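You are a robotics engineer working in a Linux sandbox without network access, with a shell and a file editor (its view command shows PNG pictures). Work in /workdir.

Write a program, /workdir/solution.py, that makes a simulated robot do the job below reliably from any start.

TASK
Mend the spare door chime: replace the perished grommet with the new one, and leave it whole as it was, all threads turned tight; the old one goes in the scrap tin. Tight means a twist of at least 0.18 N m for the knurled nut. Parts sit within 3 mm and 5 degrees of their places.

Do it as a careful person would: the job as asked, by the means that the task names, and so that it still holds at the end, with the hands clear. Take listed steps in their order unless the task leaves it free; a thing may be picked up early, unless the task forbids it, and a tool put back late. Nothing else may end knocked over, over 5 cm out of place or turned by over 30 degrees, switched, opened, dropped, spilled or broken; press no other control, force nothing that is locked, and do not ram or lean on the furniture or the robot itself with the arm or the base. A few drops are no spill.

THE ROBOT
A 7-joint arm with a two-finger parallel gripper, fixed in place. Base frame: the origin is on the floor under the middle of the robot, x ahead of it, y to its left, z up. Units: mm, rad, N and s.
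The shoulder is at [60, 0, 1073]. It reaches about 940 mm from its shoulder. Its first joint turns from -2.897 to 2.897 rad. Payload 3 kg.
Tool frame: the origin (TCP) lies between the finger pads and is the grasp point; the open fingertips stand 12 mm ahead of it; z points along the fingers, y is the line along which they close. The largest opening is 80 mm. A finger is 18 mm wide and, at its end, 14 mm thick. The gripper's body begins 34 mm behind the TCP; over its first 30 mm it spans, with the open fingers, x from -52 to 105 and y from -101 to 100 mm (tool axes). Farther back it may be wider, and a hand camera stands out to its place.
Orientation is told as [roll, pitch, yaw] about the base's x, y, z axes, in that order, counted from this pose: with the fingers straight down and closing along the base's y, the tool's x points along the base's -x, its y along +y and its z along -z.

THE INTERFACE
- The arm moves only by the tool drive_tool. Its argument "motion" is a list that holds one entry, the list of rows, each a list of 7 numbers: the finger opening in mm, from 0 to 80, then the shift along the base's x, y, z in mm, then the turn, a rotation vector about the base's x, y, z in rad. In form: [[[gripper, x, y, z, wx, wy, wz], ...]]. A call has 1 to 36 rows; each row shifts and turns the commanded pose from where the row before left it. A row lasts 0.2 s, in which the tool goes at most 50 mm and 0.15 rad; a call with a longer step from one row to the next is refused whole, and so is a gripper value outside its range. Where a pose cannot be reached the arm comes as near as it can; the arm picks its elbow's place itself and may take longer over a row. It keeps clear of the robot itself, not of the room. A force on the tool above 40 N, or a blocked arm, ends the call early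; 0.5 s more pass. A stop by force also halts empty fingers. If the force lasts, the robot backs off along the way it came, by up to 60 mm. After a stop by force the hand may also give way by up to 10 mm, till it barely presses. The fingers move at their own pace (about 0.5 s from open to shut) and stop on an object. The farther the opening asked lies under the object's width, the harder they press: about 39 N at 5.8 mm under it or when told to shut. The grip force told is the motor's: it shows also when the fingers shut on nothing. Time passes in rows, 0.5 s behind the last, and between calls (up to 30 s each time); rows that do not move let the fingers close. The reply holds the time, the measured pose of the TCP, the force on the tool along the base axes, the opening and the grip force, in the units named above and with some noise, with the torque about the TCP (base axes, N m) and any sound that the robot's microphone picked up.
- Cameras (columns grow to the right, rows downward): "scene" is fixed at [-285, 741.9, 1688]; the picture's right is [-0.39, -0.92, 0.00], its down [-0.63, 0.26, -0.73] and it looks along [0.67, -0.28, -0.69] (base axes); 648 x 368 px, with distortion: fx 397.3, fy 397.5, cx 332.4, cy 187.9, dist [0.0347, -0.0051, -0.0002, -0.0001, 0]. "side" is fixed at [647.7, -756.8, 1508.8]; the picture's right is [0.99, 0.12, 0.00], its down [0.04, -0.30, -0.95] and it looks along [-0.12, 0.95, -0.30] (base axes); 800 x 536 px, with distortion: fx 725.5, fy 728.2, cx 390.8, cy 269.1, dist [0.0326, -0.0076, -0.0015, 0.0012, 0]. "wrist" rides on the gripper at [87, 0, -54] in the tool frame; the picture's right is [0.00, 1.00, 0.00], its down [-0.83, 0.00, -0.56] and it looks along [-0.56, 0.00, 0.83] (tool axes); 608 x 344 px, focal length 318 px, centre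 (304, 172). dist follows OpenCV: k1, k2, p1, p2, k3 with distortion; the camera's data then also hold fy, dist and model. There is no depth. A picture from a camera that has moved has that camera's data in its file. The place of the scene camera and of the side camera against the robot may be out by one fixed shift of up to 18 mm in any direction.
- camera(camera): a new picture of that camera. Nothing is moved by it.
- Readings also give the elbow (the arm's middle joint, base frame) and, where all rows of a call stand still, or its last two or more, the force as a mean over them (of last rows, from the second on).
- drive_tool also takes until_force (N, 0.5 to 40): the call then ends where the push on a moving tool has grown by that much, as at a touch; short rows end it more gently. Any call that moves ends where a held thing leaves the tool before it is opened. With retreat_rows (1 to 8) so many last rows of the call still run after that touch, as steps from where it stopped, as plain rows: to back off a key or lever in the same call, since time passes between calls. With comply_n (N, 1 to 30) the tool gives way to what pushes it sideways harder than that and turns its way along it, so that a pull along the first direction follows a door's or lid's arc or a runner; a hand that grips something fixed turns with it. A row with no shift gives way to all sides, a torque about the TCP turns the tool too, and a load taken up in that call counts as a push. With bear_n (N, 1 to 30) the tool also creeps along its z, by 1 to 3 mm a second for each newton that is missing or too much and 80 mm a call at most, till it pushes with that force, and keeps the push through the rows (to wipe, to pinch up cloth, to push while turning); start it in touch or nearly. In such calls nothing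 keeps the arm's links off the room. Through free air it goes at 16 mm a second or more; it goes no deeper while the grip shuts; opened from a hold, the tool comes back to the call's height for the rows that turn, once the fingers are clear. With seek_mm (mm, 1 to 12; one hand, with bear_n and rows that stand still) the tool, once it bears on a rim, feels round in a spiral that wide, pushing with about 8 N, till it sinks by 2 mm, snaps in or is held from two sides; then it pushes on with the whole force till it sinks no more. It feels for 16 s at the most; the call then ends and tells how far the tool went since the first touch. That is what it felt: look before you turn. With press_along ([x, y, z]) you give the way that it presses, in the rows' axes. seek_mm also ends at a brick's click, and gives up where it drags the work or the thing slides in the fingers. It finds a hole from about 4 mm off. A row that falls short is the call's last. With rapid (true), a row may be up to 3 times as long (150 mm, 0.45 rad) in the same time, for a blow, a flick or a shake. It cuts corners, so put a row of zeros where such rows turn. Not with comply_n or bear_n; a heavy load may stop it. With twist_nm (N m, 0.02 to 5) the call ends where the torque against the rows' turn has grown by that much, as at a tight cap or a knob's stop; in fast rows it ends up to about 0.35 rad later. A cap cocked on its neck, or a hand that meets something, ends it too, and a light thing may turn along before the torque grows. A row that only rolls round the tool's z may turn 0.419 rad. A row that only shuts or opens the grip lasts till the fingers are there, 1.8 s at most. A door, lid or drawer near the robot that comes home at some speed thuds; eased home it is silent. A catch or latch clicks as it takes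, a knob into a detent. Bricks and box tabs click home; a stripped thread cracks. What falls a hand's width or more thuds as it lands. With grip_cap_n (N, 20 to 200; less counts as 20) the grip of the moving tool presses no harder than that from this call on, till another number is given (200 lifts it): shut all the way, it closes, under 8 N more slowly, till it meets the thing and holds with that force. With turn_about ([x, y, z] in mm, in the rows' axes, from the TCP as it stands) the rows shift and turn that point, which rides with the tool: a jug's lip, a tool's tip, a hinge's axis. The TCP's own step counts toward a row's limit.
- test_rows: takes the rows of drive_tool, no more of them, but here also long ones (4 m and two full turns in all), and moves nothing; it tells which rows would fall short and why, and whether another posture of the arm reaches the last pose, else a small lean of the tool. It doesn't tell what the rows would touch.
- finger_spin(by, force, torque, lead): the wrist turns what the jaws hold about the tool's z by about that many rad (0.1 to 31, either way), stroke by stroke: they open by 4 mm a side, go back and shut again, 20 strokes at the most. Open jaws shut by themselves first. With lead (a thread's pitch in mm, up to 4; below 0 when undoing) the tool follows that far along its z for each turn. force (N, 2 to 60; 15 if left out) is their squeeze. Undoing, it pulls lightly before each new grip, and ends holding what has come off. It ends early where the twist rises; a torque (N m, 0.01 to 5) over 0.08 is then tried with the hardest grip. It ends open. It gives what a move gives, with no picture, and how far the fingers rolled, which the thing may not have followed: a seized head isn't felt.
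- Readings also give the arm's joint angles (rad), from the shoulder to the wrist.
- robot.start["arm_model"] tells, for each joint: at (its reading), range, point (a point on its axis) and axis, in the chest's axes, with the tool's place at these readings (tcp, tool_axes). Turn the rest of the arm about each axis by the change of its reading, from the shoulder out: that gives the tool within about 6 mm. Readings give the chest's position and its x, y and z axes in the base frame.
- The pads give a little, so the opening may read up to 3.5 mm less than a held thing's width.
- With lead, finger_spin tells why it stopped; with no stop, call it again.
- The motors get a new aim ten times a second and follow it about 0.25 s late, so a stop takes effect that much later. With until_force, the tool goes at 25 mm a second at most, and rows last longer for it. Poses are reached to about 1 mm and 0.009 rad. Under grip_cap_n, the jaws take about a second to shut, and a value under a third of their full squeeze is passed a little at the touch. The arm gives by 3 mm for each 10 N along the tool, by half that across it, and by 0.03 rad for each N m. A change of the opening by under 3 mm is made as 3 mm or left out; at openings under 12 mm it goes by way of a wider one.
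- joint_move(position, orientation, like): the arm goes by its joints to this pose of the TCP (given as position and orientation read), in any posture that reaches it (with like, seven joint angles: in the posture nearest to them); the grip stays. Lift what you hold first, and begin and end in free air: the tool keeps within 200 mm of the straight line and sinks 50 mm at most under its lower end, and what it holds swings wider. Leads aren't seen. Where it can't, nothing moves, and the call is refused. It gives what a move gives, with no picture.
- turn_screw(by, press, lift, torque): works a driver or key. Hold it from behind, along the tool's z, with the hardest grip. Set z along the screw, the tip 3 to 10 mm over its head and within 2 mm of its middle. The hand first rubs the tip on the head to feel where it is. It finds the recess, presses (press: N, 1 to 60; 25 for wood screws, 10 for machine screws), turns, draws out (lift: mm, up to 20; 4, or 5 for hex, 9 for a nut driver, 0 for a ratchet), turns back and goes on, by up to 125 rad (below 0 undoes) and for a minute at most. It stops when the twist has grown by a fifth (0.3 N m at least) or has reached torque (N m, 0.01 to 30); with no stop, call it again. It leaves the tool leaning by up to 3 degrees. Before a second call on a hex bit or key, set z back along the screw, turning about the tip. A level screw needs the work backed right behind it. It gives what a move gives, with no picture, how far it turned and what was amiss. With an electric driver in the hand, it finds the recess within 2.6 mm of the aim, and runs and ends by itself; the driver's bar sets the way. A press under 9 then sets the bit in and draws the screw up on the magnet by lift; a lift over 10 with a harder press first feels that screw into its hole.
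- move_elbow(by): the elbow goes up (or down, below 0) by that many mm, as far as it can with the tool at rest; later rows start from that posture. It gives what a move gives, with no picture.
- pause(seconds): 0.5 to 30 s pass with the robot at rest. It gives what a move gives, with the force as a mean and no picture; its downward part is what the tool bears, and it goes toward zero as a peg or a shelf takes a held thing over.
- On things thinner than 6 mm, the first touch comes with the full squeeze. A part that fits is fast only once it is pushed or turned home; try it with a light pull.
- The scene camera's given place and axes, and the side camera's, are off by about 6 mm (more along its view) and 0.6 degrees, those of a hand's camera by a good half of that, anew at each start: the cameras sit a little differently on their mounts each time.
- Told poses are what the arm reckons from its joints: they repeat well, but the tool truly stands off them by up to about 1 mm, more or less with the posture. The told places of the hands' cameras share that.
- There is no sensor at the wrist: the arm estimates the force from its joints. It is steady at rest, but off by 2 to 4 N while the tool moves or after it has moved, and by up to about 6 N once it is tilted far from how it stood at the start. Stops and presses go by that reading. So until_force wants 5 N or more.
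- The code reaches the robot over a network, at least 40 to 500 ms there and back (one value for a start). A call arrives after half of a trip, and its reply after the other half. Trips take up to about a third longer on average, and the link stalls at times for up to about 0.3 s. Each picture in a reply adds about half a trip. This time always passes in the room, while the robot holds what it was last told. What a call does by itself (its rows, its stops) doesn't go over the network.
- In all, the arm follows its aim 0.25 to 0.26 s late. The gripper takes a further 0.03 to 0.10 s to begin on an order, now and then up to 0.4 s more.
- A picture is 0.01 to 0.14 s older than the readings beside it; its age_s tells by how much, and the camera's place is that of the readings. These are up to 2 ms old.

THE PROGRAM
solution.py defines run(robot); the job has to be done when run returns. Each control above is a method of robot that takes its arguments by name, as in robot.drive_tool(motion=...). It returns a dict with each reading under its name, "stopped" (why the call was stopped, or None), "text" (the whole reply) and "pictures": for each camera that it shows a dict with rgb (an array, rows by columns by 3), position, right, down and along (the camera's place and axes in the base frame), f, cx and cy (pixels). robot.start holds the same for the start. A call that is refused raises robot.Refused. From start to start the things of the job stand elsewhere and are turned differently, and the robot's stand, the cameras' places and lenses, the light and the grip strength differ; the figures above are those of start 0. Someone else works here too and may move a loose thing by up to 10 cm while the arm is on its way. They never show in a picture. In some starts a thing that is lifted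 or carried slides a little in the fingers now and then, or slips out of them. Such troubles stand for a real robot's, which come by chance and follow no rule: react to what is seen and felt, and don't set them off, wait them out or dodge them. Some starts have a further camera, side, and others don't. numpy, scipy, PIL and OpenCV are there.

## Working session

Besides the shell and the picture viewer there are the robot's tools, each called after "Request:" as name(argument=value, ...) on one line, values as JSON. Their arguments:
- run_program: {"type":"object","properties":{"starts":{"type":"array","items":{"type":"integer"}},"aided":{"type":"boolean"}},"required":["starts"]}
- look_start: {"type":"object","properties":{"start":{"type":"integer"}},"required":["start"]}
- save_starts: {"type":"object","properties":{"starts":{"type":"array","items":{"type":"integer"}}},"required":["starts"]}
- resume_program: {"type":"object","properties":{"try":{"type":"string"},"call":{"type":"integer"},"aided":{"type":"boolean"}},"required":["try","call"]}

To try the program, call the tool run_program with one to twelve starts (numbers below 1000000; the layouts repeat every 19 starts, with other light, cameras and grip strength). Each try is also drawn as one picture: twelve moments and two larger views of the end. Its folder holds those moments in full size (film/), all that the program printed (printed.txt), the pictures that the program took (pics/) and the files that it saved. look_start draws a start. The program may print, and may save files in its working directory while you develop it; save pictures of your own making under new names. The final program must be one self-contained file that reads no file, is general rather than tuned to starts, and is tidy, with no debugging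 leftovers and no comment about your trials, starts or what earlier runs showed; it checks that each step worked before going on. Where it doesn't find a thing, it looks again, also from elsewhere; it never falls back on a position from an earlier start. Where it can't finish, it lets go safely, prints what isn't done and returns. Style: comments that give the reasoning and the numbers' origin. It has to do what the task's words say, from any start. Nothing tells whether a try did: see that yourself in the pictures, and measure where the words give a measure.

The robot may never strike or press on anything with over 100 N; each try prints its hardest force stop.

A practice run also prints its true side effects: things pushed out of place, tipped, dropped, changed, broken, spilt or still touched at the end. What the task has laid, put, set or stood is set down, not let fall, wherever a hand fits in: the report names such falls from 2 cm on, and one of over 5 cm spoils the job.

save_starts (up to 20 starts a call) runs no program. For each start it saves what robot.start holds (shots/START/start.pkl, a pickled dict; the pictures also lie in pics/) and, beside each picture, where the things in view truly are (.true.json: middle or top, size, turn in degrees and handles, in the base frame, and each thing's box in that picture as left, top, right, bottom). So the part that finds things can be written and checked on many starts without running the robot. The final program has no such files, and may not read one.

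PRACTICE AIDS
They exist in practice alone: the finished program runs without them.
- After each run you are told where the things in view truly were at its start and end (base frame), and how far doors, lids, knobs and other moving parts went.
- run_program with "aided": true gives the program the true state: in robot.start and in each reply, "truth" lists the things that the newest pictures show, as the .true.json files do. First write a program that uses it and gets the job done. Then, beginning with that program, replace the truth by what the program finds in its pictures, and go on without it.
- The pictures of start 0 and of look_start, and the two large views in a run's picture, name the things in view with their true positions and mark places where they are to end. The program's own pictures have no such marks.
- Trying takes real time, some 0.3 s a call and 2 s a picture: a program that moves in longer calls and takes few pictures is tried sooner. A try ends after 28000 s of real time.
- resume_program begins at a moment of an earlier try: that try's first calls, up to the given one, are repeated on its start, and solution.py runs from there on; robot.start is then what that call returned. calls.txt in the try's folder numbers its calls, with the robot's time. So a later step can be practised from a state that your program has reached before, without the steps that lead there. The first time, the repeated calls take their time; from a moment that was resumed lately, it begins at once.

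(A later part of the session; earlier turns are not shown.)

```bash
cd /workdir/dev && cat src/e_hand.py
```

```text
# -------------------------------------------------------- moving and looking

class Hold:
    """How a part sits in the fingers, which centre it and square it up."""

    def __init__(self, centre, axes, position, tool):
        self.offset = (centre - position) @ tool * (1, 0, 1)    # tool frame
        along, _, up = axes.T @ tool
        # The tilt of the hand at which the part is upright.
        self.tilt = np.arctan2(up[0], -up[2])
        # The hand's yaw less the part's.
        self.yaw = np.pi * (along @ attitude(0., self.tilt)[0] < 0)
        self.axes = attitude(self.yaw, self.tilt).T

    def pose(self, centre, yaw, tilt):
        """The tool pose that brings the part's middle to `centre`."""
        return Pose(centre - attitude(yaw, tilt) @ self.offset, yaw, tilt)

    def level_pose(self, centre, yaw):
        """The same for a part that is to lie level at a yaw of its own."""
        return self.pose(centre, yaw + self.yaw, self.tilt)


class Scout:
    """Moves the hand clear of everything, and finds parts with its camera."""

    HOVER = 35.             # a part is approached from this far above its grip
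    SEEN, SURE = 0.48, 0.57     # ratings: a part may be there; it is there
    GAZE = unit(np.array([-0.45, 0., 0.89]))    # passes above the fingers
    # Where to look to see the whole working area: (x, y, z), yaw, tilt, range.
    ROUND = (((-230, -90, 0), 90, 0.2, 360), ((-170, -60, 20), 20, 0., 300),
             ((0, -90, 20), 90, 0.3, 330), ((230, -90, 0), 90, 0.2, 360),
             ((160, -60, 20), 170, 0.2, 320), ((0, 40, 20), 170, 0.5, 320))

    def __init__(self, robot):
        self.robot, self.arm = robot, Arm(robot)
        self.bench = self.sight = self.held = self.hold = None

    def load(self):
        """The hand and what it holds, as points in the tool frame."""
        if not self.held:       # at any opening
            return np.vstack([hand_points(opening) for opening in (0., 26., 53., 80.)])
        return np.vstack([hand_points(self.arm.width),
                          self.hold.offset + self.held.shape.body @ self.hold.axes.T])

    def route(self, pose):
        """Up, across and down; low, so that nothing could fall far."""
        start, end = self.arm.aim, self.arm.unwound(pose)
        legs = int(max(apart(start.position, end.position) / 40,
                       abs(end.yaw - start.yaw) / 0.4)) + 1
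        stops = start.steps_to(end, legs)
        stops[1:-1] = map(self.drawn_in, stops[1:-1])
        way = [start] + [pose for a, b in zip(stops, stops[1:])
                         for pose in a.steps_to(b, 10)[1:]]
        if self.bench:
            z = np.array([pose.position[2] for pose in way])
            needed = z + 10 - self.bench.clearance(
                self.bench.heights(self.held, 6), self.load(), way)
            # Both ends of a leg lie as high as its highest obstacle asks.
            lifts = np.maximum(ndimage.maximum_filter1d(needed, 21) - z, 0)
            way = [pose.moved(UP * lift) for pose, lift in zip(way, lifts)]
        return [*way[::10], end]

    def travel(self, poses):
        """Follow one leg of a route; it ends in a stop, so no corner is cut."""
        change = abs(poses[-1].values - self.arm.aim.values)
        if change[:3].max() > 0.2 or change[3:].max() > 0.002:
            self.arm.follow(poses, step=20. if self.held else 45.)

    def go(self, pose, opening=None):
        """Go to a pose; the fingers are set while they are high above it."""
        route = self.route(pose)
        self.travel(route[:1])
        self.travel(route[1:-1])
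        if opening is not None:
            self.arm.set_fingers(opening)
        self.travel(route[-1:])

    def reach_left(self, pose):
        """How much farther out the arm could stretch, roughly."""
        # The wrist lies 207 mm up the tool and 88 mm out from the last joint,
        # and the two arm links span 715 mm.
        out, up = pose.position - self.arm.shoulder, -pose.axes[:, 2]
        return 715 - np.linalg.norm(out + 207 * up - 88 * unit(out - up * (out @ up)))

    def drawn_in(self, pose):
        """A fully stretched arm cannot steer, so it keeps 15 mm in hand."""
        inwards = unit(at_height(self.arm.shoulder - pose.position, 0))
        return pose.moved(inwards * max(15 - self.reach_left(pose), 0))

    def within_reach(self, pose):
        """A quick test; the arm's own one has the last word."""
        middle = self.arm.bearing(pose.position) + self.arm.YAW_MIDDLE
        return self.reach_left(pose) > 0 and abs(wrap(pose.yaw - middle)) < 2.72

    def can_visit(self, *poses):
        """Whether the arm can come down to each of these poses in turn."""
        return self.arm.can_reach([self.arm.unwound(pose.raised(height))
                                   for pose in poses for height in (self.HOVER, 0)])

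    def look_at(self, target, yaw, tilt, distance):
        """A view of the target, from as near the wished side as is in reach."""
        for swing, lower in ((0, 0), (0, 0.3), (0.3, 0.3), (0.6, 0.5), (1, 1)):
            angles = (yaw + swing * wrap(self.arm.bearing(target) - yaw),
                      max(tilt - lower, -0.3))
            pose = Pose(target - attitude(*angles) @ (LENS + self.GAZE * distance),
                        *angles)
            if self.reach_left(pose) < -10:
                continue
            pose = self.drawn_in(pose)
            if self.bench and self.bench.clearance(
                    self.bench.heights(self.held, 4), self.load(), [pose]) < 8:
                continue
            if self.arm.can_reach(self.route(pose)):
                self.go(pose)
                return [self.arm.look()]
        return []

    def look_round(self, stations):
        for target, yaw, tilt, distance in stations:
            yield from self.look_at(np.array(target, float), np.radians(yaw),
                                    tilt, distance)

    def look_closely(self, part, centre):
        """Views of a part's place from three sides, as little hidden as may be."""
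        heights = self.bench.heights(part)
        distance = 150 + part.shape.size[0] * 0.4
        rim = centre + circle(min(part.shape.size[1] / 2, 13), 0, np.arange(0, 360, 45))

        def shown(angles):
            lens = centre - attitude(*angles) @ self.GAZE * distance
            return self.bench.in_sight(heights, lens, rim)

        views = []
        for yaws in ((90, 60, 120), (170, 200, 140), (10, -15, 40)):
            best = max(((yaw, tilt) for tilt in (0., 0.2, 0.35)
                        for yaw in np.radians(yaws)), key=shown)
            if shown(best) > 0.5:
                views += self.look_at(centre, *best, distance)
        if len(views) < 2:
            views += self.look_at(centre, FACING, 0.5, distance)
        return views

    def spot_in(self, view, part):
        """The likeliest (rating, centre, axes) of a lost part, best first."""
        bench, shape = self.bench, part.shape
        stride = 2 if shape.round else 3
        floor = bench.heights(part, 4)[::stride, ::stride]
        usable = bench.known[::stride, ::stride] & (floor < SHELL_TOP)
        feet = np.dstack([bench.places[::stride, ::stride], floor])[usable]
        if shape.round:     # on end, or on its side in four directions
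            stances = [(np.eye(3), shape.size[2] / 2)] + [
                (about_z(yaw) @ ON_SIDE, shape.size[0] / 2)
                for yaw in np.arange(4) * np.pi / 4]
        else:
            stances = [(about_z(yaw), shape.size[2] / 2)
                       for yaw in np.arange(24) * np.pi / 24]
        seeds = []
        like = view.clear * self.sight.like(view, shape.tint)
        for axes, rise in stances:
            centres = feet + UP * rise
            probes = shape.inside[::len(shape.inside) // 4] @ axes.T
            centres = centres[sample(like, view.project(
                centres[:, None] + probes)).mean(1) > 0.25]
            if len(centres):
                rating = self.sight.rate(view, shape, centres, np.tile(
                    axes, (len(centres), 1, 1)), 2.5)
                seeds += [(rating[i], centres[i], axes)
                          for i in np.argsort(-rating)[:40]]
        spread = ((2, 2, 0.5, 0.15, 0.15, 0) if shape.round
                  else (3, 3, 0.5, 0, 0, 0.05))
        found = []
        for _, centre, axes in sorted(seeds, key=lambda seed: -seed[0]):
            if len(found) < 5 and not self.taken(part, centre) and all(
                    apart(centre, fit[1]) > shape.size[1] for fit in found):
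                found.append(self.sight.fit([view], shape, centre, axes, spread))
        return sorted(found, key=lambda fit: -fit[0])

    def taken(self, part, centre):
        """Whether a twin of the part is at that place: the caps look alike."""
        return any(other.shape is part.shape and other is not part
                   and other.centre is not None and apart(other.centre, centre) < 12
                   for other in self.bench.parts)

    def examine(self, part, centre, axes):
        """Measure the pose of a part near a place; its rating, or 0 if unseen."""
        shape, views = part.shape, self.look_closely(part, centre)
        if not views:
            return 0.
        rating, centre, axes = self.sight.locate(views, shape, centre, axes)
        # A rim of 3 mm is left out, which may overlap the next step in the map.
        body = centre + (shape.body * (1 - (6, 6, 0) / shape.size)) @ axes.T
        floor = self.bench.under(self.bench.heights(part), body)
        # A patch of the white label can look like a cap that has sunk into it.
        lowest = (centre + shape.body @ axes.T)[:, 2].min()
        astray = shape.round and not floor.min() - 2.5 < lowest < floor.max() + 7
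        if rating < self.SEEN or astray or self.taken(part, centre):
            return 0.
        if not shape.round and axes[:, 0] @ part.axes[:, 0] < 0:
            axes = axes * (-1, -1, 1)
        part.centre, part.axes = centre, axes
        # That it rests on what is under it is known better than it can be seen.
        flat = floor.max() + shape.size[2] / 2
        if part.is_home(7):
            part.axes = about_z(part.yaw)
        elif part.slant < 0.1 and abs(centre[2] - flat) < 2.5:
            part.centre = at_height(centre, flat)
        return rating

    def likely_poses(self, part, views):
        """Where a lost part may be: near where it was, then all over the bench."""
        stations, tried = list(self.ROUND), []
        if part.last_known is not None:
            yield part.last_known, part.axes
            stations[:0] = [(part.last_known, yaw, 0.3, 260) for yaw in (90, 170, 10)]
        for view in chain(views, self.look_round(stations)):
            for rating, centre, axes in self.spot_in(view, part)[:3]:
                if rating > self.SEEN and all(
                        apart(centre, place) > 8 for place in tried):
                    tried.append(centre)
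                    yield centre, axes

    def search(self, part, views=()):
        """Find a lost part; if no place is beyond doubt, the best one counts."""
        found = []
        for pose in self.likely_poses(part, views):
            rating = self.examine(part, *pose)
            if rating:
                # What the fingers have not found there may be something else.
                rating -= 0.03 * len(part.misses_near(part.centre))
                if rating > self.SURE:
                    return
                found.append((rating, part.centre, part.axes))
                part.centre = None
        if not found:
            raise Trouble(f'the {part.name} is nowhere to be seen')
        _, part.centre, part.axes = max(found, key=lambda fit: fit[0])

    def still_there(self, part, view, least=SEEN):
        """Look for a part at about its place, and correct that by the view."""
        spread = 2, 2, 0, 0, 0, 0 if part.shape.round else 0.02
        rating, centre, axes = self.sight.fit([view], part.shape, part.centre,
                                              part.axes, spread)
        if rating > least:
            part.centre, part.axes = centre, axes
        return rating > least

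    def expect(self, part, view):
        """The same, where the part has to count as lost if it is not seen."""
        # If it was missed and then found at one place, that is hard to see into.
        hidden = part.last_known is not None and apart(part.last_known, part.centre) < 3
        if not (self.still_there(part, view) or hidden):
            part.lose()
            raise Trouble(f'the {part.name} is not where it should be')


# ---------------------------------------------------- taking and laying down

class Worker(Scout):
    """Takes parts as they lie, and sets them down by touch."""

    # Beyond these tilts the camera or the body is lower than the fingertips.
    TILTS = np.arange(-0.4, 0.91, 0.1)

    def __init__(self, robot):
        super().__init__(robot)
        self.kept_free = {}

    def grips(self, part):
        """Lines on which the fingers could close: (cost, middle, yaw, roll)."""
        shape, (_, across, up) = part.shape, part.axes.T
        if not shape.round:
            yaw, roll = np.arctan2(-across[0], across[1]), np.arcsin(across[2])
            # Taken the same way each time, it goes back most exactly.
            for (index, grip), side, follow in product(
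                    enumerate(shape.grips), (-1, 1), (1, 0) if abs(roll) > 0.09 else (0,)):
                yield (0.15 * index + 0.3 * (side > 0) + abs(roll) * (1 - follow) * 4,
                       part.centre + part.axes @ (grip * (side, 1, 1)),
                       yaw + np.pi * (side < 0), side * roll * follow)
            return
        if np.sin(part.lean) > 0.25:    # across its axis, which stays square
            yaws = np.arctan2(up[1], up[0]) + np.array([0, np.pi])
        else:
            yaws = np.radians(np.arange(0, 360, 15))
        for yaw, x in product(yaws, (0, -4, 4)):
            yield (0.1 * abs(wrap(yaw - FACING)) + 0.1 * abs(x),
                   part.centre + about_z(yaw)[:, 0] * x, yaw, 0.)

    def grasps(self, part):
        """Poses at which the open fingers stand round a part, the best first."""
        shape, bench = part.shape, self.bench
        cloud = hand_points(shape.opening)
        tight, *wide = (bench.heights(part, margin) for margin in (0, 2, 4))
        options = []
        for (cost, middle, yaw, roll), tilt, aside in product(
                self.grips(part), self.TILTS, (0, 2.5 - shape.gap, shape.gap - 2.5)):
            tool = attitude(yaw, tilt, roll)
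            # The tips reach down to the part's underside, or nearly.
            pose = Pose(middle + tool @ (0, aside, shape.grip_height / 2 - TIPS),
                        yaw, tilt, roll)
            lift = max(0.8 - bench.clearance(tight, cloud, [pose])[0], 0.5)
            pose = pose.raised(lift)
            x, _, z = (middle - pose.position) @ tool
            # The tips must get past the widest place of a part that lies on its
            # side, and to the low side of one that slopes between them.
            z += (2.5 * np.sin(part.lean) if shape.round
                  else abs(part.axes[:, 1] @ tool[:, 2]) * shape.grip_width / 2)
            if abs(x) > 5 or z > TIPS + 0.5 or not self.within_reach(pose):
                continue
            hold = Hold(part.centre, part.axes, pose.position, tool)
            # Lean that laying it down could not take out costs most.
            left = abs(hold.tilt - np.clip(hold.tilt, *self.TILTS[[0, -1]]))
            cost += (4 * max(left - 0.3, 0) + abs(hold.tilt) + 0.5 * abs(tilt)
                     + 0.05 * lift + 0.3 * max(z - TIPS + 2.5, 0) + 0.5 * bool(aside)
                     + sum(price * (bench.clearance(heights, cloud, [pose])[0] < 0)
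                           for price, heights in zip((0.8, 0.3), wide)))
            # A grasp that has failed is better not made again.
            cost += sum(apart(miss.position, pose.position) < 7 and abs(
                wrap(miss.yaw - yaw, np.pi)) < 0.4 for miss, _ in part.misses)
            options.append((cost, pose, hold))
        return [option[1:] for option in sorted(options, key=lambda o: o[0])]

    def has_room(self, shape, heights, pose):
        return self.within_reach(pose) and self.bench.clearance(
            heights, hand_points(shape.opening), [pose]) > -0.5

    def choose_grasp(self, part, goals=()):
        """The best (pose, goal) in reach, or None.

        `goals` are (middle, yaw) pairs; the grip has to suit one of them.
        """
        heights = self.bench.heights(part)

        def options():
            for pose, hold in self.grasps(part):
                if not goals:
                    yield [pose], None
                for goal in goals:
                    if self.has_room(part.shape, heights, hold.level_pose(*goal)):
                        yield [pose, hold.level_pose(*goal)], goal
                        break

        return next(((poses[0], goal) for poses, goal in islice(options(), 25)
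                     if self.can_visit(*poses)), None)

    def ways_out(self, part):
        """(cost, shift) for the ways in which a part could be slid, best first."""
        bench, shape = self.bench, part.shape
        heights, wide = bench.heights(part), bench.heights(part, 2)
        inner = part.centre + (shape.body * (1 - (4, 4, 0) / shape.size)) @ part.axes.T
        floor = bench.under(heights, inner)
        cloud = hand_points(shape.opening) + UP * (shape.grip_height / 2 - TIPS)
        hands = np.array([middle + cloud @ attitude(yaw).T
                          for _, middle, yaw, _ in self.grips(part)])
        ways = []
        for heading in np.arange(16) * np.pi / 8:
            for length in (4, 7, 10, 13, 16, 20, 24, 28, 32, 36, 40):
                way = about_z(heading)[:, 0] * length
                there = bench.under(heights, inner + way)
                if (there > np.maximum(inner[:, 2] + 1, floor)).any():  # uphill
                    break
                # How far the best of its grips there would be from a full one.
                lack = (bench.under(wide, hands + way) - hands[..., 2]).max(1).min()
                ways.append((lack + floor.max() - there.max() + 0.05 * length
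                             + 2 * (length < 10), way))
        return sorted(ways, key=lambda option: option[0])

    def drag(self, part):
        """Slide a part to a more open place, with the fingertips on its top."""
        arm, body = self.arm, part.body
        heights, cloud, presses = self.bench.heights(part), hand_points(0.), []
        for (cost, way), grip, yaw, tilt in product(
                self.ways_out(part)[:6], part.shape.grips,
                np.arange(12) * np.pi / 6, (0., 0.3, 0.6)):
            middle = part.centre + part.axes @ grip
            top = body[np.linalg.norm((body - middle)[:, :2], axis=1) < 12, 2].max()
            pose = Pose(at_height(middle, top + TIPS), yaw, tilt)
            gap = self.bench.clearance(
                heights, cloud, pose.steps_to(pose.moved(way), 4)).min()
            if gap > -1 and self.within_reach(pose):
                presses.append((cost + tilt + 0.1 * np.linalg.norm(grip)
                                - 0.3 * min(gap, 10), pose, way))
        for _, pose, way in sorted(presses, key=lambda option: option[0])[:12]:
            if self.can_visit(pose, pose.moved(way)):
                self.go(pose.raised(20), 0.)
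                arm.feel_to(pose.position[2] - 10)
                arm.drive(arm.rows([arm.aim.moved(way)], 2.), bear_n=7, until_force=18)
                part.centre = part.centre + way
                # Only in free air does the arm stand where it is commanded to.
                arm.resync()
                arm.shift(UP * 28, step=5., give=20.)
                arm.resync()
                return

    def give_up_grasp(self, part, why):
        """Back away from a part, which is to be looked at anew."""
        part.misses.append((self.arm.aim, part.centre))
        part.lose()
        self.arm.feel_to(self.arm.position[2] + self.HOVER, force=20., step=5.)
        raise Trouble(why)

    def reach_for(self, part, goals=()):
        """Bring the open fingers round a part; gives the goal chosen."""
        arm = self.arm
        for _ in range(3):
            choice = self.choose_grasp(part, goals)
            stubborn = len(part.misses_near(part.centre)) % 3 == 2
            if not part.is_home(7) and (stubborn or not choice):
                self.drag(part)
                choice = None
            if not choice:
                self.give_up_grasp(part, f'the {part.name} lay where it is hard to take')
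            pose, goal = choice
            self.go(pose.raised(self.HOVER), part.shape.opening)
            expected = part.centre
            self.expect(part, arm.look())
            if apart(part.centre, expected) < 3:
                break
        pose = arm.unwound(pose.moved(part.centre - expected))
        arm.follow([pose.raised(15)], step=10.)
        if arm.feel_to(pose.position[2], step=4.,
                       aside=(pose.position - arm.aim.position)[:2]):
            if arm.position[2] > pose.position[2] + 2.5:
                self.give_up_grasp(part, f'a finger met something beside the {part.name}')
            arm.shift(UP * 0.5)
        # Much of it is hidden now; if it has gone, the grip will tell.
        if part.lean < 0.3:
            self.still_there(part, arm.look(), 0.42)
        return goal

    def close_on(self, part):
        arm = self.arm
        # The full grip would squash a grommet by 6 mm, and its hole with it.
        arm.set_fingers(0., gently=part.shape.through)
        # Rigid parts read up to 1 mm under their width, rubber up to 4.
        width, least = arm.width, -5.5 if part.shape.through else -2.5
        if not least < width - part.shape.grip_width < 1.5:
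            arm.set_fingers(part.shape.opening)
            self.give_up_grasp(part, f'the fingers closed to {width} mm on the {part.name}')
        arm.held_width, self.held, part.misses = width, part, []
        self.hold = Hold(part.centre, part.axes, arm.position, arm.axes)

    def held_pose(self):
        """The centre and the axes of the held part."""
        tool = self.arm.axes
        return self.arm.position + tool @ self.hold.offset, tool @ self.hold.axes

    def has_slid(self):
        """Look whether the held part has slid; if so, correct the hold."""
        arm, shape = self.arm, self.held.shape
        views = [View(arm.look().picture, arm.frame)]
        still, moved = (
            self.sight.fit(views, shape, *self.held_pose(), spread, arm.axes)
            for spread in ((0, 0, 0.3, 0, 0.01, 0),
                           (0 if shape.round else 1.5, 0, 4, 0, 0.06, 0)))
        slid = moved[0] > still[0] + 0.05
        if slid:
            self.hold = Hold(*moved[1:], arm.position, arm.axes)
        return slid

    def take(self, part, goals=()):
        """Grip a part and ease it off whatever it sits on."""
        goal = self.reach_for(part, goals)
        self.close_on(part)
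        # A cap takes up to 25 N, for which the arm gives by some 12 mm.
        self.arm.shift(UP * 20, step=3., give=20.)
        return goal

    def note_slip(self):
        """The held part has fallen; it will lie somewhere below the hand."""
        part, (centre, axes) = self.held, self.held_pose()
        self.held = part.centre = None
        floor = self.bench.under(self.bench.heights(part), centre + part.shape.body)
        rest = np.median(floor) + part.shape.size[2] / 2
        part.last_known, part.axes = at_height(centre, min(centre[2], rest)), axes
        # It may stick up where the map knows of nothing.
        for _ in range(2):
            self.arm.feel_to(centre[2] + 70, force=15., step=5.)

    def let_go(self, z):
        """Open the fingers round a part whose middle should be at height z."""
        part, self.held = self.held, None
        centre, part.axes = self.held_pose()
        part.centre, part.axes = at_height(centre, z), about_z(part.yaw)
        self.arm.set_fingers(part.shape.opening)

    def free_places(self, part):
        """Places on bare wood for a small part, the best first."""
        bench = self.bench
        heights = bench.heights(part)
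        room = bench.room(heights, self.kept_free.values())[::4, ::4]
        places = np.dstack([bench.places, heights])[::4, ::4]
        out, way = (np.linalg.norm((places - point)[..., :2], axis=2) for point in (
            self.arm.shoulder, self.arm.position - (0, 50, 0)))
        # Best are a short way, room for the fingers, an arm that is not at full
        # stretch, and some distance from the edge, over which things may roll.
        cost = (way + 8 * np.maximum(34 - room, 0) + 3 * np.maximum(out - 700, 0)
                + 1.5 * np.maximum(bench.edge + 100 - places[..., 1], 0))
        usable = room > part.shape.size[0] / 2 + 7
        return places[usable][np.argsort(cost[usable])]

    def round_pose(self, centre, slack=0.):
        """A tool pose that stands the held round part at `centre`, or None.

        It may lean by `slack` more than the hand's range of tilt forces it to.
        """
        shape, hold = self.held.shape, self.hold
        heights = self.bench.heights(self.held, 4)
        radius, _, half = shape.size / 2
        best = np.clip(hold.tilt, *self.TILTS[[0, -1]])
        tilts = [best] + [tilt for tilt in self.TILTS if abs(tilt - best) < slack]
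        for tilt, swing in sorted(
                product(tilts, np.radians(np.arange(-165, 181, 15))),
                key=lambda option: 20 * abs(option[0] - best) + abs(option[1])):
            lean = abs(hold.tilt - tilt)
            rise = radius * np.sin(lean) + half * abs(np.cos(lean)) - half
            pose = hold.pose(centre + UP * rise, FACING + swing, tilt)
            # If the fingertips land first, the part drops the last bit.
            drop = 4 + 6 * np.sin(lean)
            if self.has_room(shape, heights - drop, pose) and self.can_visit(pose):
                return pose
        return None

    def lay(self, centre, pose):
        """Set the held part down by touch; False if something is in the way."""
        arm, part = self.arm, self.held
        self.go(pose.raised(18))
        self.has_slid()
        # The arm gives by some 3 mm before it feels the touch.
        arm.feel_to(pose.position[2] - 9)
        # A part that has slid in the fingers lands early, by up to its height.
        if arm.position[2] > pose.position[2] + 12:
            return False
        self.let_go(centre[2])
        arm.shift(UP * self.HOVER, step=10.)
        if abs(self.hold.tilt - pose.tilt) > 0.1 or not self.still_there(part, arm.look()):
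            part.lose()
        return True

    def park(self):
        """Stand the held round part on a free place."""
        part, blocked = self.held, []
        # If it cannot be stood upright anywhere, it is laid down as it comes.
        for slack, place in product((0., np.pi), self.free_places(part)[:400:4]):
            if all(apart(place, other) > 40 or slack > tried for other, tried in blocked):
                centre = place + UP * part.shape.size[2] / 2
                pose = self.round_pose(centre, slack)
                if pose and self.lay(centre, pose):
                    return
                blocked.append((place, slack))
        raise Trouble(f'there is no free place for the {part.name}')
```

```bash
cd /workdir/dev && cat src/f_job.py; cat devtail.py
```

```text
# ------------------------------------------------------------------- the job

class Job(Worker):
    """The repair. Each step can be begun again from whatever state it left."""

    BENCH = 900.        # rough height of the bench top; it is measured later
    TIGHT = 0.27        # N m: the 0.18 asked, and the reading's error
    LOOSE = 5.5         # the nut comes off its thread this far above its seat
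    ATTEMPTS = 15       # at each step

    def __init__(self, robot):
        super().__init__(robot)
        self.nut = Part('knurled nut', NUT, (0, 0, RIB_TOP + 7.5))
        self.cover = Part('cover', COVER, (0, 0, 45))
        self.new, self.tin = Part('new grommet', NEW), Part('scrap tin', TIN)
        self.old = self.bar = None
        self.caps, self.views, self.rests = [], [], {}
        # For each bar: itself, the grommets under it and the caps over it.
        self.stacks = [
            (Part(name, shape, (0, y, 36)),
             [Part('old grommet', SOUND, (x, y, 27.5)) for x in (-peg, peg)],
             [Part('keeper cap', CAP, (x, y, 46)) for x in (-peg, peg)])
            for name, shape, y, peg in BARS]

    def steps(self):
        return [
            ('find the chime', self.survey),
            ('find places for the cover and the bar', self.make_room),
            ('undo the nut', self.undo_nut),
            ('lift the cover off', lambda: self.remove(self.cover)),
            ('find the perished grommet', self.find_perished),
            ('pull the first keeper cap off', lambda: self.pull_cap(self.caps[0])),
            ('pull the second keeper cap off', lambda: self.pull_cap(self.caps[1])),
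            ('lift the tone bar off', lambda: self.remove(self.bar)),
            ('put the old grommet in the tin', self.scrap_old),
            ('fit the new grommet', self.fit_grommet),
            ('put the tone bar back', self.fit_bar),
            ('press the first keeper cap on', lambda: self.fit_cap(self.caps[0])),
            ('press the second keeper cap on', lambda: self.fit_cap(self.caps[1])),
            ('put the cover back', self.fit_cover),
            ('screw the nut on tight', self.fit_nut)]

    # -- getting to know the place

    def sight_chime(self):
        """Find the chime in a fixed camera and confirm it with the hand's."""
        arm = self.arm
        for camera in ('scene', 'side', 'scene'):
            if camera not in self.robot.start['pictures']:
                continue
            picture = self.robot.camera(camera=camera)['pictures'][camera]
            _, frame = match_chime(View(picture, BASE), (0, 0), 1000, 5.,
                                   np.radians(np.arange(-180, 180, 7.5)), self.BENCH)
            arm.set_frame(frame)
            for view in self.look_round([((0, -40, 30), 90, 0.15, 340)]):
                headings = frame.heading + np.radians(np.arange(-8, 9, 2))
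                _, frame = max((match_chime(
                    view.moved_to(BASE), frame.origin, 280, 2.5, headings,
                    self.BENCH + rise) for rise in range(-30, 31, 15)),
                    key=lambda match: match[0])
                frame, share = fit_frame([view], frame, [0] * 6 + [5, 5, 10, 0.03])
                if share > 0.6:
                    arm.set_frame(frame)
                    return view
        raise Trouble('the chime is nowhere to be seen')

    def survey(self):
        """Measure the chime's place and the hand camera's mount together."""
        # Views with the hand turned and tilted tell the two apart.
        close = [((0, -25, 55), yaw, tilt, 195) for yaw, tilt in (
            (0, 0.6), (0, 0.), (90, 0.), (180, 0.6), (180, 0.))]
        stations = [*self.ROUND[:2], *close[:3], *self.ROUND[2:], *close[3:]]
        views = [self.sight_chime(), *self.look_round(stations)]
        frame, share = fit_frame(views, self.arm.frame,
                                 [0.008] * 3 + [5] * 6 + [0.02])
        if share < 0.8 or len(views) < 7:
            raise Trouble('the views of the chime do not agree')
        self.arm.set_frame(frame)
        self.views = [view.moved_to(frame) for view in views]
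        self.sight = Sight(self.views)
        self.bench = Bench(self.views, self.sight)
        self.bench.parts = [self.tin, self.new, self.nut, self.cover] + [
            part for bar, grommets, caps in self.stacks
            for part in (bar, *grommets, *caps)]

    def cover_place(self):
        """The middle and yaw at which the cover best stands on the bench."""
        bench = self.bench
        heights = bench.heights(self.new)
        room = bench.room(heights) * (heights == 0)
        places = np.dstack([bench.places, heights])[::2][room[::2] > 60]
        options = []
        for yaw in (0., -np.pi / 2):
            foot = grid(grown(SHELL, -4), 0, 12.) @ about_z(yaw).T
            gaps = bench.under(room, places[:, None] + foot).min(1) - 4
            for place, gap in zip(places[gaps > -2], gaps[gaps > -2]):
                cost = (apart(place, (0, 0)) + 15 * max(6 - gap, 0)
                        + 3 * max(apart(place, self.arm.shoulder) - 700, 0))
                options.append((cost, place + UP * 30, yaw))
        if not options:
            raise Trouble('there is no free place for the cover')
        return min(options, key=lambda option: option[0])[1:]

    def make_room(self):
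        """Choose where the cover and the bar will rest, and keep that free."""
        centre, yaw = self.cover_place()
        bars = [bar for bar, _, _ in self.stacks]
        self.rests = {bar: [(ON_RESTS + (x, 0, 0), 0.) for x in (0, -12, 12, -24, 24)]
                      for bar in bars}
        self.rests[self.cover] = [(centre, yaw), (centre, yaw + np.pi)]
        self.kept_free = {bar: ON_RESTS + corners((-90, 90, -30, 30)) for bar in bars}
        self.kept_free[self.cover] = centre + corners(SHELL) @ about_z(yaw).T

    def find_perished(self):
        """The perished grommet is tan; the sound ones are black."""
        grommets = [(grommet, stack) for stack in self.stacks for grommet in stack[1]]
        flank = np.vstack([circle(13, z, np.arange(-115, -64, 10)) for z in (-3, -1, 1)])
        tan = np.zeros(len(grommets))
        stations = [((x, 0, 30), 90, tilt, 220) for tilt in (-0.1, 0.1) for x in (-40, 40)]
        for count, view in enumerate(self.look_round(stations), 1):
            for index, (grommet, _) in enumerate(grommets):
                pixels = view.project(grommet.centre + flank)
                tan[index] += (sample(self.sight.like(view, TAN), pixels).mean()
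                               - sample(self.sight.like(view, BLACK), pixels).mean())
            second, first = np.sort(tan)[-2:] / count
            if count > 1 and first > 0.2 and second < 0:
                self.old, (self.bar, _, self.caps) = grommets[tan.argmax()]
                self.old.shape, self.new.home = PERISHED, self.old.home
                return
        raise Trouble('no one grommet looks perished')

    # -- keeping order

    def recover(self):
        """Empty the hand, and find whatever is lost."""
        part = self.held
        if part:        # it may not have sat in the fingers as was thought
            self.put_aside()
            part.lose()
        for part in self.bench.parts if self.bench else ():
            if part.centre is None:
                self.search(part, self.views)
        self.views = []     # things may be moved: old pictures are no use later

    def put_aside(self, goal=None):
        part = self.held
        if part.shape.round:
            return self.park()
        goal = goal or next((goal for goal in self.rests[part] if self.can_visit(
            self.hold.level_pose(*goal))), None)
        if not (goal and self.lay(goal[0], self.hold.level_pose(*goal))):
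            raise Trouble(f'the {part.name} cannot be laid down')

    def clear(self, *areas, but=None):
        """Move the small parts away that lie in or beside the given areas."""
        bench = self.bench
        taken = cv2.dilate(np.any([bench.footprint(area) for area in areas],
                                  axis=0).astype('f4'), disc(10))
        for part in self.lying_about():
            if part is not but and bench.under(taken, part.centre):
                self.take(part)
                self.park()
                self.recover()

    def lying_about(self):
        return [part for part in self.bench.parts
                if part.shape.round and not part.is_home(self.LOOSE + 3)]

    def make_ready(self, part):
        """Regrip a part till it stands so that it can be taken to its place."""
        for _ in range(6):
            if part.lean < 0.05 and (part.shape.round or self.choose_grasp(
                    part, [(part.home, 0.)])):
                return
            self.put_aside(self.take(part, self.rests.get(part, ())))
            self.recover()
        raise Trouble(f'the {part.name} does not come to lie right')

    # -- taking apart

    def go_to_nut(self, rise, yaw=FACING):
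        """Open fingers round the nut, where it stands `rise` mm over its seat."""
        arm = self.arm
        pose = Pose(self.nut.home + UP * (6.5 + rise), yaw)
        arm.follow([arm.unwound(pose)], step=10.)

    def spin_nut(self, angle, force, rise):
        """Turn the nut on its 1 mm thread; True if it has come off in the hand."""
        arm = self.arm
        self.go_to_nut(rise)
        arm.read(self.robot.finger_spin(by=angle, lead=np.sign(angle), force=force))
        arm.resync()
        if abs(arm.width - NUT.grip_width) < 2:
            return True
        arm.set_fingers(NUT.opening)
        return False

    def undo_nut(self):
        arm, nut = self.arm, self.nut
        if not nut.is_home(self.LOOSE + 3):
            return
        self.reach_for(nut)
        rise, off = nut.centre[2] - nut.home[2], False
        for _ in range(8):
            if off or rise >= self.LOOSE - 1:
                if not off:
                    self.go_to_nut(self.LOOSE)
                nut.centre = at_height(nut.centre, arm.position[2] - 6.5)
                self.close_on(nut)
                if not arm.feel_to(arm.position[2] + 12, force=10.):
                    self.park()
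                    return
                self.held = None
                arm.set_fingers(NUT.opening)
            # Two turns at a time, as the hand creeps upwards while it spins.
            off = self.spin_nut(-12.6, 25 if rise else 45, rise)
            rise = min(rise + 2, self.LOOSE)
        raise Trouble('the nut does not come off its stud')

    def remove(self, part):
        """Lift the cover or the bar off and lay it on its resting place."""
        # Somebody may have put a small part there.
        for small in self.lying_about():
            for view in self.look_at(small.centre, FACING, 0.2, 160):
                self.expect(small, view)
        self.clear(corners(FLANGE), self.kept_free[part])
        self.put_aside(self.take(part, self.rests[part]))

    def pull_cap(self, cap):
        if cap.is_home(5):
            self.clear(corners(FLANGE))
            self.take(cap)
            self.park()

    def in_tin(self, part):
        place = (part.centre - self.tin.centre) @ self.tin.axes
        return (abs(place) < (44, 32, 12)).all()

    def lay_in_tin(self):
        """Set the held grommet down in the tin, upright if the reach allows."""
        tin = self.tin
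        for view in self.look_at(tin.centre, FACING, 0., 160):
            self.expect(tin, view)
        for slack, x in product((0., 0.25, 0.45), (0, -10, 10)):
            # The tin's floor lies 4 mm above the bench.
            centre = at_height(tin.centre + tin.axes[:, 0] * x, 4 + 5)
            pose = self.round_pose(centre, slack)
            if pose:
                return self.lay(centre, pose)
        return False

    def scrap_old(self):
        old, tin = self.old, self.tin
        if not self.in_tin(old):
            self.clear(corners(FLANGE), but=old)
            self.take(old)
            if not self.lay_in_tin():
                tin.lose()
                raise Trouble('the hand does not get into the tin')
            self.recover()
        for view in self.look_at(tin.centre, FACING, 0.3, 200):
            self.expect(tin, view)
            self.expect(old, view)
        if not self.in_tin(old):
            raise Trouble('the old grommet lies beside the tin')

    # -- putting together

    def lower_home(self, meets, proud):
        """Lower the held part over its peg or stud, and let go of it.

        It meets that `meets` mm above its seat, and is to stay `proud` mm up.
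        """
        arm, part = self.arm, self.held

        def pose(rise):
            centre = part.home + UP * rise
            if part.shape.round:
                return self.hold.pose(centre, FACING, self.hold.tilt)
            return self.hold.level_pose(centre, 0.)

        def left():
            return arm.position[2] - pose(proud).position[2]

        self.go(pose(meets + 14))
        if self.has_slid():
            if abs(self.hold.tilt - arm.aim.tilt) > 0.1:
                raise Trouble(f'the {part.name} has turned in the fingers')
            arm.follow([arm.unwound(pose(meets + 14))], step=5.)
        # Short moves on the way down steer out the joints' friction.
        for rise in (10, 7.5, 5, 3):
            goal = pose(meets + rise).position
            if arm.feel_to(goal[2], aside=0.6 * (goal - arm.position)[:2]):
                break
        else:
            arm.feel_to(pose(proud - 7).position[2])
        if left() > 2.5:
            self.has_slid()
        if left() > 2.5:
            # Rubber takes some 10 N to slide down its peg.
            arm.drive([[0.] * 7] * 2, bear_n=15 if part is self.new else 8, seek_mm=4)
            arm.resync()
            arm.feel_to(pose(proud - 7).position[2], force=8.)
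        # A few mm may be left because the part has slid in the fingers.
        if left() > (meets - proud) * 0.6:
            raise Trouble(f'the {part.name} does not go down to its place')
        self.let_go(part.home[2] + proud)

    def check_home(self, part):
        if not self.examine(part, part.home, np.eye(3)):
            part.lose()
        if not part.is_home():
            raise Trouble(f'the {part.name} does not sit in its place')

    def bring_home(self, part, meets, proud=0.):
        if not part.is_home(proud + 2.5):
            self.clear(corners(FLANGE), but=part)
            self.make_ready(part)
            self.take(part, () if part.shape.round else [(part.home, 0.)])
            self.lower_home(meets, proud)

    def fit_grommet(self):
        self.bring_home(self.new, PEG_TOP - self.new.home[2] + 5)
        self.check_home(self.new)

    def fit_bar(self):
        self.bring_home(self.bar, PEG_TOP - self.bar.home[2] + 3)
        self.check_home(self.bar)

    def fit_cap(self, cap):
        arm = self.arm
        self.bring_home(cap, PEG_TOP - cap.home[2] + 7, 1.5)
        # Pressed with the shut fingertips, it cannot slide in the grip.
        pressed = Pose(cap.home + UP * (7 + TIPS), FACING)
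        self.go(pressed.raised(12), 0.)
        arm.shift(-UP * 4, step=2.)
        idle = arm.force[2]
        arm.feel_to(pressed.position[2] - 4)
        for _ in range(24):
            # It takes up to 25 N, and the reading may be 4 N out.
            if 'snap' in arm.heard or arm.force[2] - idle > 30:
                break
            arm.shift(-UP, give=25.)
        self.check_home(cap)

    def fit_cover(self):
        # The stud first meets the underside of its top, 58 mm over its rim.
        self.bring_home(self.cover, STUD_TOP - 55)
        self.check_home(self.cover)

    def wring_nut(self, yaw):
        """One stroke with the hardest grip; True if the nut was tight."""
        arm = self.arm
        # The joints' friction is part of the torque reading. After a first
        # small turn the same way, it no longer adds to the reading's rise.
        for swing in (0.06, 0.):
            self.go_to_nut(0., yaw + swing)
        arm.set_fingers(0.)
        tight = not arm.drive([[0.] * 6 + [-0.03]] * 12, twist_nm=self.TIGHT)
        arm.resync()
        # Going on till the pads slide over the knurls gives all the hand has.
        arm.follow([Pose(arm.position, arm.aim.yaw - 0.8)])
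        arm.set_fingers(NUT.opening)
        return tight

    def fit_nut(self):
        arm, nut = self.arm, self.nut
        self.bring_home(nut, STUD_TOP - RIB_TOP, self.LOOSE)
        arm.set_fingers(NUT.opening)
        if apart(arm.position, nut.home) > 5:
            self.go(Pose(nut.home + UP * 30, FACING))
        for rise in np.arange(nut.centre[2] - nut.home[2], 0.8, -2):
            self.spin_nut(12.6, 15, rise)
        nut.centre = nut.home
        strokes = []
        for count in range(12):
            strokes.append(self.wring_nut(FACING + 0.8 - 0.07 * (count % 4)))
            if sum(strokes[-3:]) >= 2:
                self.check_home(nut)
                return
        nut.lose()
        raise Trouble('the nut does not get tight')

    # -- the whole

    def attempt(self, task, step):
        for _ in range(self.ATTEMPTS):
            try:
                self.recover()
                step()
                return True
            except Slipped:
                print(f'{task}: the {self.held.name} slipped out of the fingers')
                self.note_slip()
            except (Trouble, self.robot.Refused) as trouble:
                print(f'{task}: {trouble}')
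        return False

    def withdraw(self):
        """Set down what may still be held, and take the hand clear."""
        arm = self.arm
        if self.held:
            arm.held_width = None
            arm.feel_to(5.)
            arm.set_fingers(self.held.shape.opening)
        arm.feel_to(max(arm.position[2], 200), force=15., step=5.)

    def work(self):
        steps = self.steps()
        while steps and self.attempt(*steps[0]):
            del steps[0]
        self.withdraw()
        print('Not done: ' + '; '.join(task for task, _ in steps) if steps
              else 'The chime is mended.')


def run(robot):
    Job(robot).work()


# ======================= DEV ONLY =======================
import pickle as _pk, time as _time, traceback as _tb
_LOG = open('log.txt', 'w')
_META = []
_DEV = dict(truth=None, n=0, job=None)
def log(*a):
    print(*[np.round(x, 2) if isinstance(x, (np.ndarray, float)) else x for x in a], file=_LOG, flush=True)
class _Proxy:
    def __init__(s, r):
        s._r = r; s.start = r.start; s.Refused = r.Refused
    def __getattr__(s, name):
        f = getattr(s._r, name)
        def call(**k):
            rep = f(**k); _DEV['n'] += 1
            job = _DEV['job']
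            if name == 'camera':
                _DEV['truth'] = rep.get('truth')
                if job is not None:
                    pic = {a: b for a, b in rep['pictures'][k['camera']].items() if a != 'rgb'}
                    _META.append(dict(n=_DEV['n'], cam=k['camera'], pic=pic, truth=rep.get('truth'), width=job.arm.width, frame=job.arm.frame.values.copy(), tcp=job.arm.position, axes=job.arm.axes))
                log('#', _DEV['n'], 'camera', k['camera'])
            elif name == 'test_rows':
                if 'would fall short' in rep: log('#', _DEV['n'], 'test', rep['text'][:150].replace('\n', ' '))
            else:
                p = np.array(rep['position'])
                if job is not None: p = job.arm.frame.from_base(p)
                extra = {a: b for a, b in k.items() if a != 'motion'}
                odd = [l for l in rep['text'].splitlines() if l.split(':')[0] not in ('clock','position','orientation','ft_force','mean force','wrist_torque','width','finger_force','joint angles','elbow','chest position','chest axes') and not l.startswith('joints allow')]
                log('#', _DEV['n'], name[:6], len(k['motion'][0]) if 'motion' in k else '', 't', rep['clock'], np.round(p, 1), 'F', rep['ft_force'], 'Tz', rep['wrist_torque'][2], 'w', rep['width'], extra or '', ' | '.join(odd)[:260])
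            return rep
        return call
_init = Job.__init__
def _init2(s, robot):
    _init(s, robot); _DEV['job'] = s
Job.__init__ = _init2
def _truths(job, kinds=None):
    out = []
    for t in _DEV['truth'] or []:
        if 'centre' in t: out.append((t['name'], job.arm.frame.from_base(np.array(t['centre'])), t.get('tilt'), round(float(np.degrees(wrap(np.radians(t.get('yaw', 0)) - job.arm.frame.heading))))))
    return out
_NAMES = {'knurled nut': 'knurled nut', 'cover': 'chime cover', 'new grommet': 'new grommet', 'scrap tin': 'scrap tin', 'old grommet': 'perished grommet', 'keeper cap': 'keeper cap', 'long bar': 'long tone bar', 'short bar': 'short tone bar'}
def _true(job, part, near):
    c = [t for t in _truths(job) if t[0] == _NAMES[part.name]]
    if not c or near is None: return 'true ' + str([(np.round(t[1]).tolist(), t[2]) for t in c])
    t = min(c, key=lambda t: np.linalg.norm(t[1] - near))
    return f'true-est {np.round(t[1] - near, 1)} tilt {t[2]} yaw {t[3]}'
def _wrapm(cls, name, after=None, before=None):
    f = getattr(cls, name)
    def g(s, *a, **k):
        if before: before(s, *a, **k)
        r = f(s, *a, **k)
        if after: after(s, r, *a, **k)
        return r
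    setattr(cls, name, g)
_FITS = []
_wrapm(Sight, 'fit', lambda s, r, *a, **k: (_DEV.__setitem__('fit', r), _FITS.append(r), _FITS.__delitem__(slice(0, -4))))
_wrapm(Sight, 'locate', lambda s, r, *a, **k: _DEV.__setitem__('loc', r))
_wrapm(Scout, 'still_there', lambda s, r, part, view, *a: log('  still', part.name, r, 'rating', float(_DEV['fit'][0]), _DEV['fit'][1], _true(s, part, _DEV['fit'][1])))
def _ex(s, r, part, c, a):
    f = _DEV.get('loc')
    if f: log('  examine', part.name, bool(r), 'rating', float(f[0]), f[1], 'lean', round(float(np.degrees(np.arccos(min(1, abs(f[2][2, 2])))))), round(float(np.degrees(part.lean))), 'yaw', round(float(np.degrees(part.yaw))), _true(s, part, f[1]))
    _META[-1].update(examined=(part.name, c, a, r, f))
_wrapm(Scout, 'examine', _ex, lambda s, *a: _DEV.__setitem__('loc', None))
_wrapm(Scout, 'spot_in', lambda s, r, view, part: log('  spot', part.name, [(round(float(x[0]), 2), np.round(x[1]).tolist()) for x in r[:3]]))
def _tool_true(s):
    near = s.arm.position
    c = [t for t in _truths(s) if t[0] == _NAMES[s.held.name]]
    if not c: return 'no truth'
    t = min(c, key=lambda t: np.linalg.norm(t[1] - near))
    return f'TRUE {np.round((t[1] - near) @ s.arm.axes, 1)} tilt {t[2]} yaw {t[3]} (hand yaw {np.degrees(s.arm.aim.yaw):.0f} tilt {np.degrees(s.arm.aim.tilt):.0f} w {s.arm.width})'
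def _hf(s, f):
    h = Hold(f[1], f[2], s.arm.position, s.arm.axes); return f'{f[0]:.2f} {np.round(h.offset, 1)} {np.degrees(h.tilt):.1f}'
_wrapm(Worker, 'has_slid', lambda s, r, *a, **k: (log('  hold', s.held.name, 'SLID' if r else '', 'still', _hf(s, _FITS[-2]), 'moved', _hf(s, _FITS[-1]), _tool_true(s)), _META[-1].update(held=s.held.name, offset=s.hold.offset.copy(), hold_axes=s.hold.axes.copy())))
np.set_printoptions(suppress=True)
_wrapm(Job, 'wring_nut', lambda s, r, y: log('  twist', r, s.arm.reply['finger_force']))
_wrapm(Scout, 'go', None, lambda s, p, *a: log('  go', p.position, *[round(float(np.degrees(x))) for x in p[1:]]))
_wrapm(Worker, 'drag', lambda s, r, p: log('  DRAGGED', p.name, p.centre), lambda s, p: log('  DRAG', p.name, p.centre))
_wrapm(Arm, 'follow', lambda s, r, *a, **k: log('#     miss', s.position - s.aim.position, Rotation.from_matrix(s.axes @ s.aim.axes.T).as_rotvec() * 100))
def _att(s, task, step):
    log('==', task, 'call', _DEV['n'], 'cpu', round(_time.process_time())); _DEV['task'] = task
_wrapm(Job, 'attempt', None, _att)
_print = print
def print(*a, **k):
    if 'file' not in k: _print('!!', *a, file=_LOG, flush=True)
    _print(*a, **k)
_run = run
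def run(robot):
    try:
        _run(_Proxy(robot))
    except Exception:
        print(_tb.format_exc()[-1200:])
    finally:
        j = _DEV['job']
        _pk.dump(dict(meta=_META, frame=j.arm.frame.values if j else None), open('meta.pkl', 'wb'))
```

```bash
cd /workdir/dev && cat t_ex.py | head -80; cat ed.py; ls ../tries | tail -20
```

```text
# all close examinations of a run: (name, views, guess, truth)
from t_ds import *
NAMES={'knurled nut':'knurled nut','cover':'chime cover','new grommet':'new grommet','scrap tin':'scrap tin','old grommet':'perished grommet','keeper cap':'keeper cap','long bar':'long tone bar'}
SH={'knurled nut':NUT,'cover':COVER,'new grommet':NEW,'scrap tin':TIN,'old grommet':PERISHED,'keeper cap':CAP,'long bar':BARS[0][1]}
def exams(run):
    M,fr,views=offline('/workdir/runs/'+run); sight=Sight(views); ms=M['meta']; out=[]
    for i,m in enumerate(ms):
        if 'examined' not in m or m['examined'][4] is None: continue
        name,c,a,ok,f=m['examined']
        grp=[m]
        for k in (1,2):
            p=ms[i-k]
            if 'examined' in p or 'held' in p or p['cam']!='wrist': break
            v=View(pic(p),fr,p['width'])
            if abs(np.linalg.norm(v.position-c)-150-SH[name].size[0]*.4)>12: break
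            grp.insert(0,p)
        T=[true_pose(fr,t) for p in grp for t in p['truth'] or [] if t['name']==NAMES[name]]
        t=min(T,key=lambda t:np.linalg.norm(t[0]-c)) if T else None
        out.append(dict(run=run,i=i,n=m['n'],name=name,views=[View(pic(p),fr,p['width']) for p in grp],guess=(c,a),fit=f,true=t,sight=sight,next=View(pic(ms[i+1]),fr,ms[i+1]['width']) if i+1<len(ms) else None))
    return out
def raw(v,c,half,size):
    q=v.project(c).clip(0,(607,343))
    return cv2.resize(cv2.getRectSubPix(v.picture['rgb'][:,:,::-1].copy(),(2*half,2*half),(float(q[0]),float(q[1]))),(size,size),interpolation=cv2.INTER_CUBIC)
if __name__=='__main__':
    ims=[]
    e=[e for e in exams('025_start12') if e['name']=='old grommet'][1]
    ims+=[raw(v,e['true'][0],70,250) for v in e['views']+[e['next']]]
    for e in [e for e in exams('025_start11') if e['name']=='keeper cap' and e['true'][2]>80][2:7:4]:
        ims+=[raw(v,e['true'][0],32,250) for v in e['views']+[e['next']]]
    sheet(ims,4)
def sub(f, a, b):
    s = open(f).read()
    assert s.count(a) == 1, (f, a[:60], s.count(a))
    open(f, 'w').write(s.replace(a, b))
def between(f, a, b, new):
    s = open(f).read()
    assert s.count(a) == 1, (f, a[:60], s.count(a))
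    i = s.index(a); j = s.index(b, i)
    open(f, 'w').write(s[:i] + new + s[j:])
A, B, C, D, E, F = ('src/' + n + '.py' for n in ('a_base', 'b_view', 'c_parts', 'd_bench', 'e_hand', 'f_job'))ls: cannot access '../tries': No such file or directory
```

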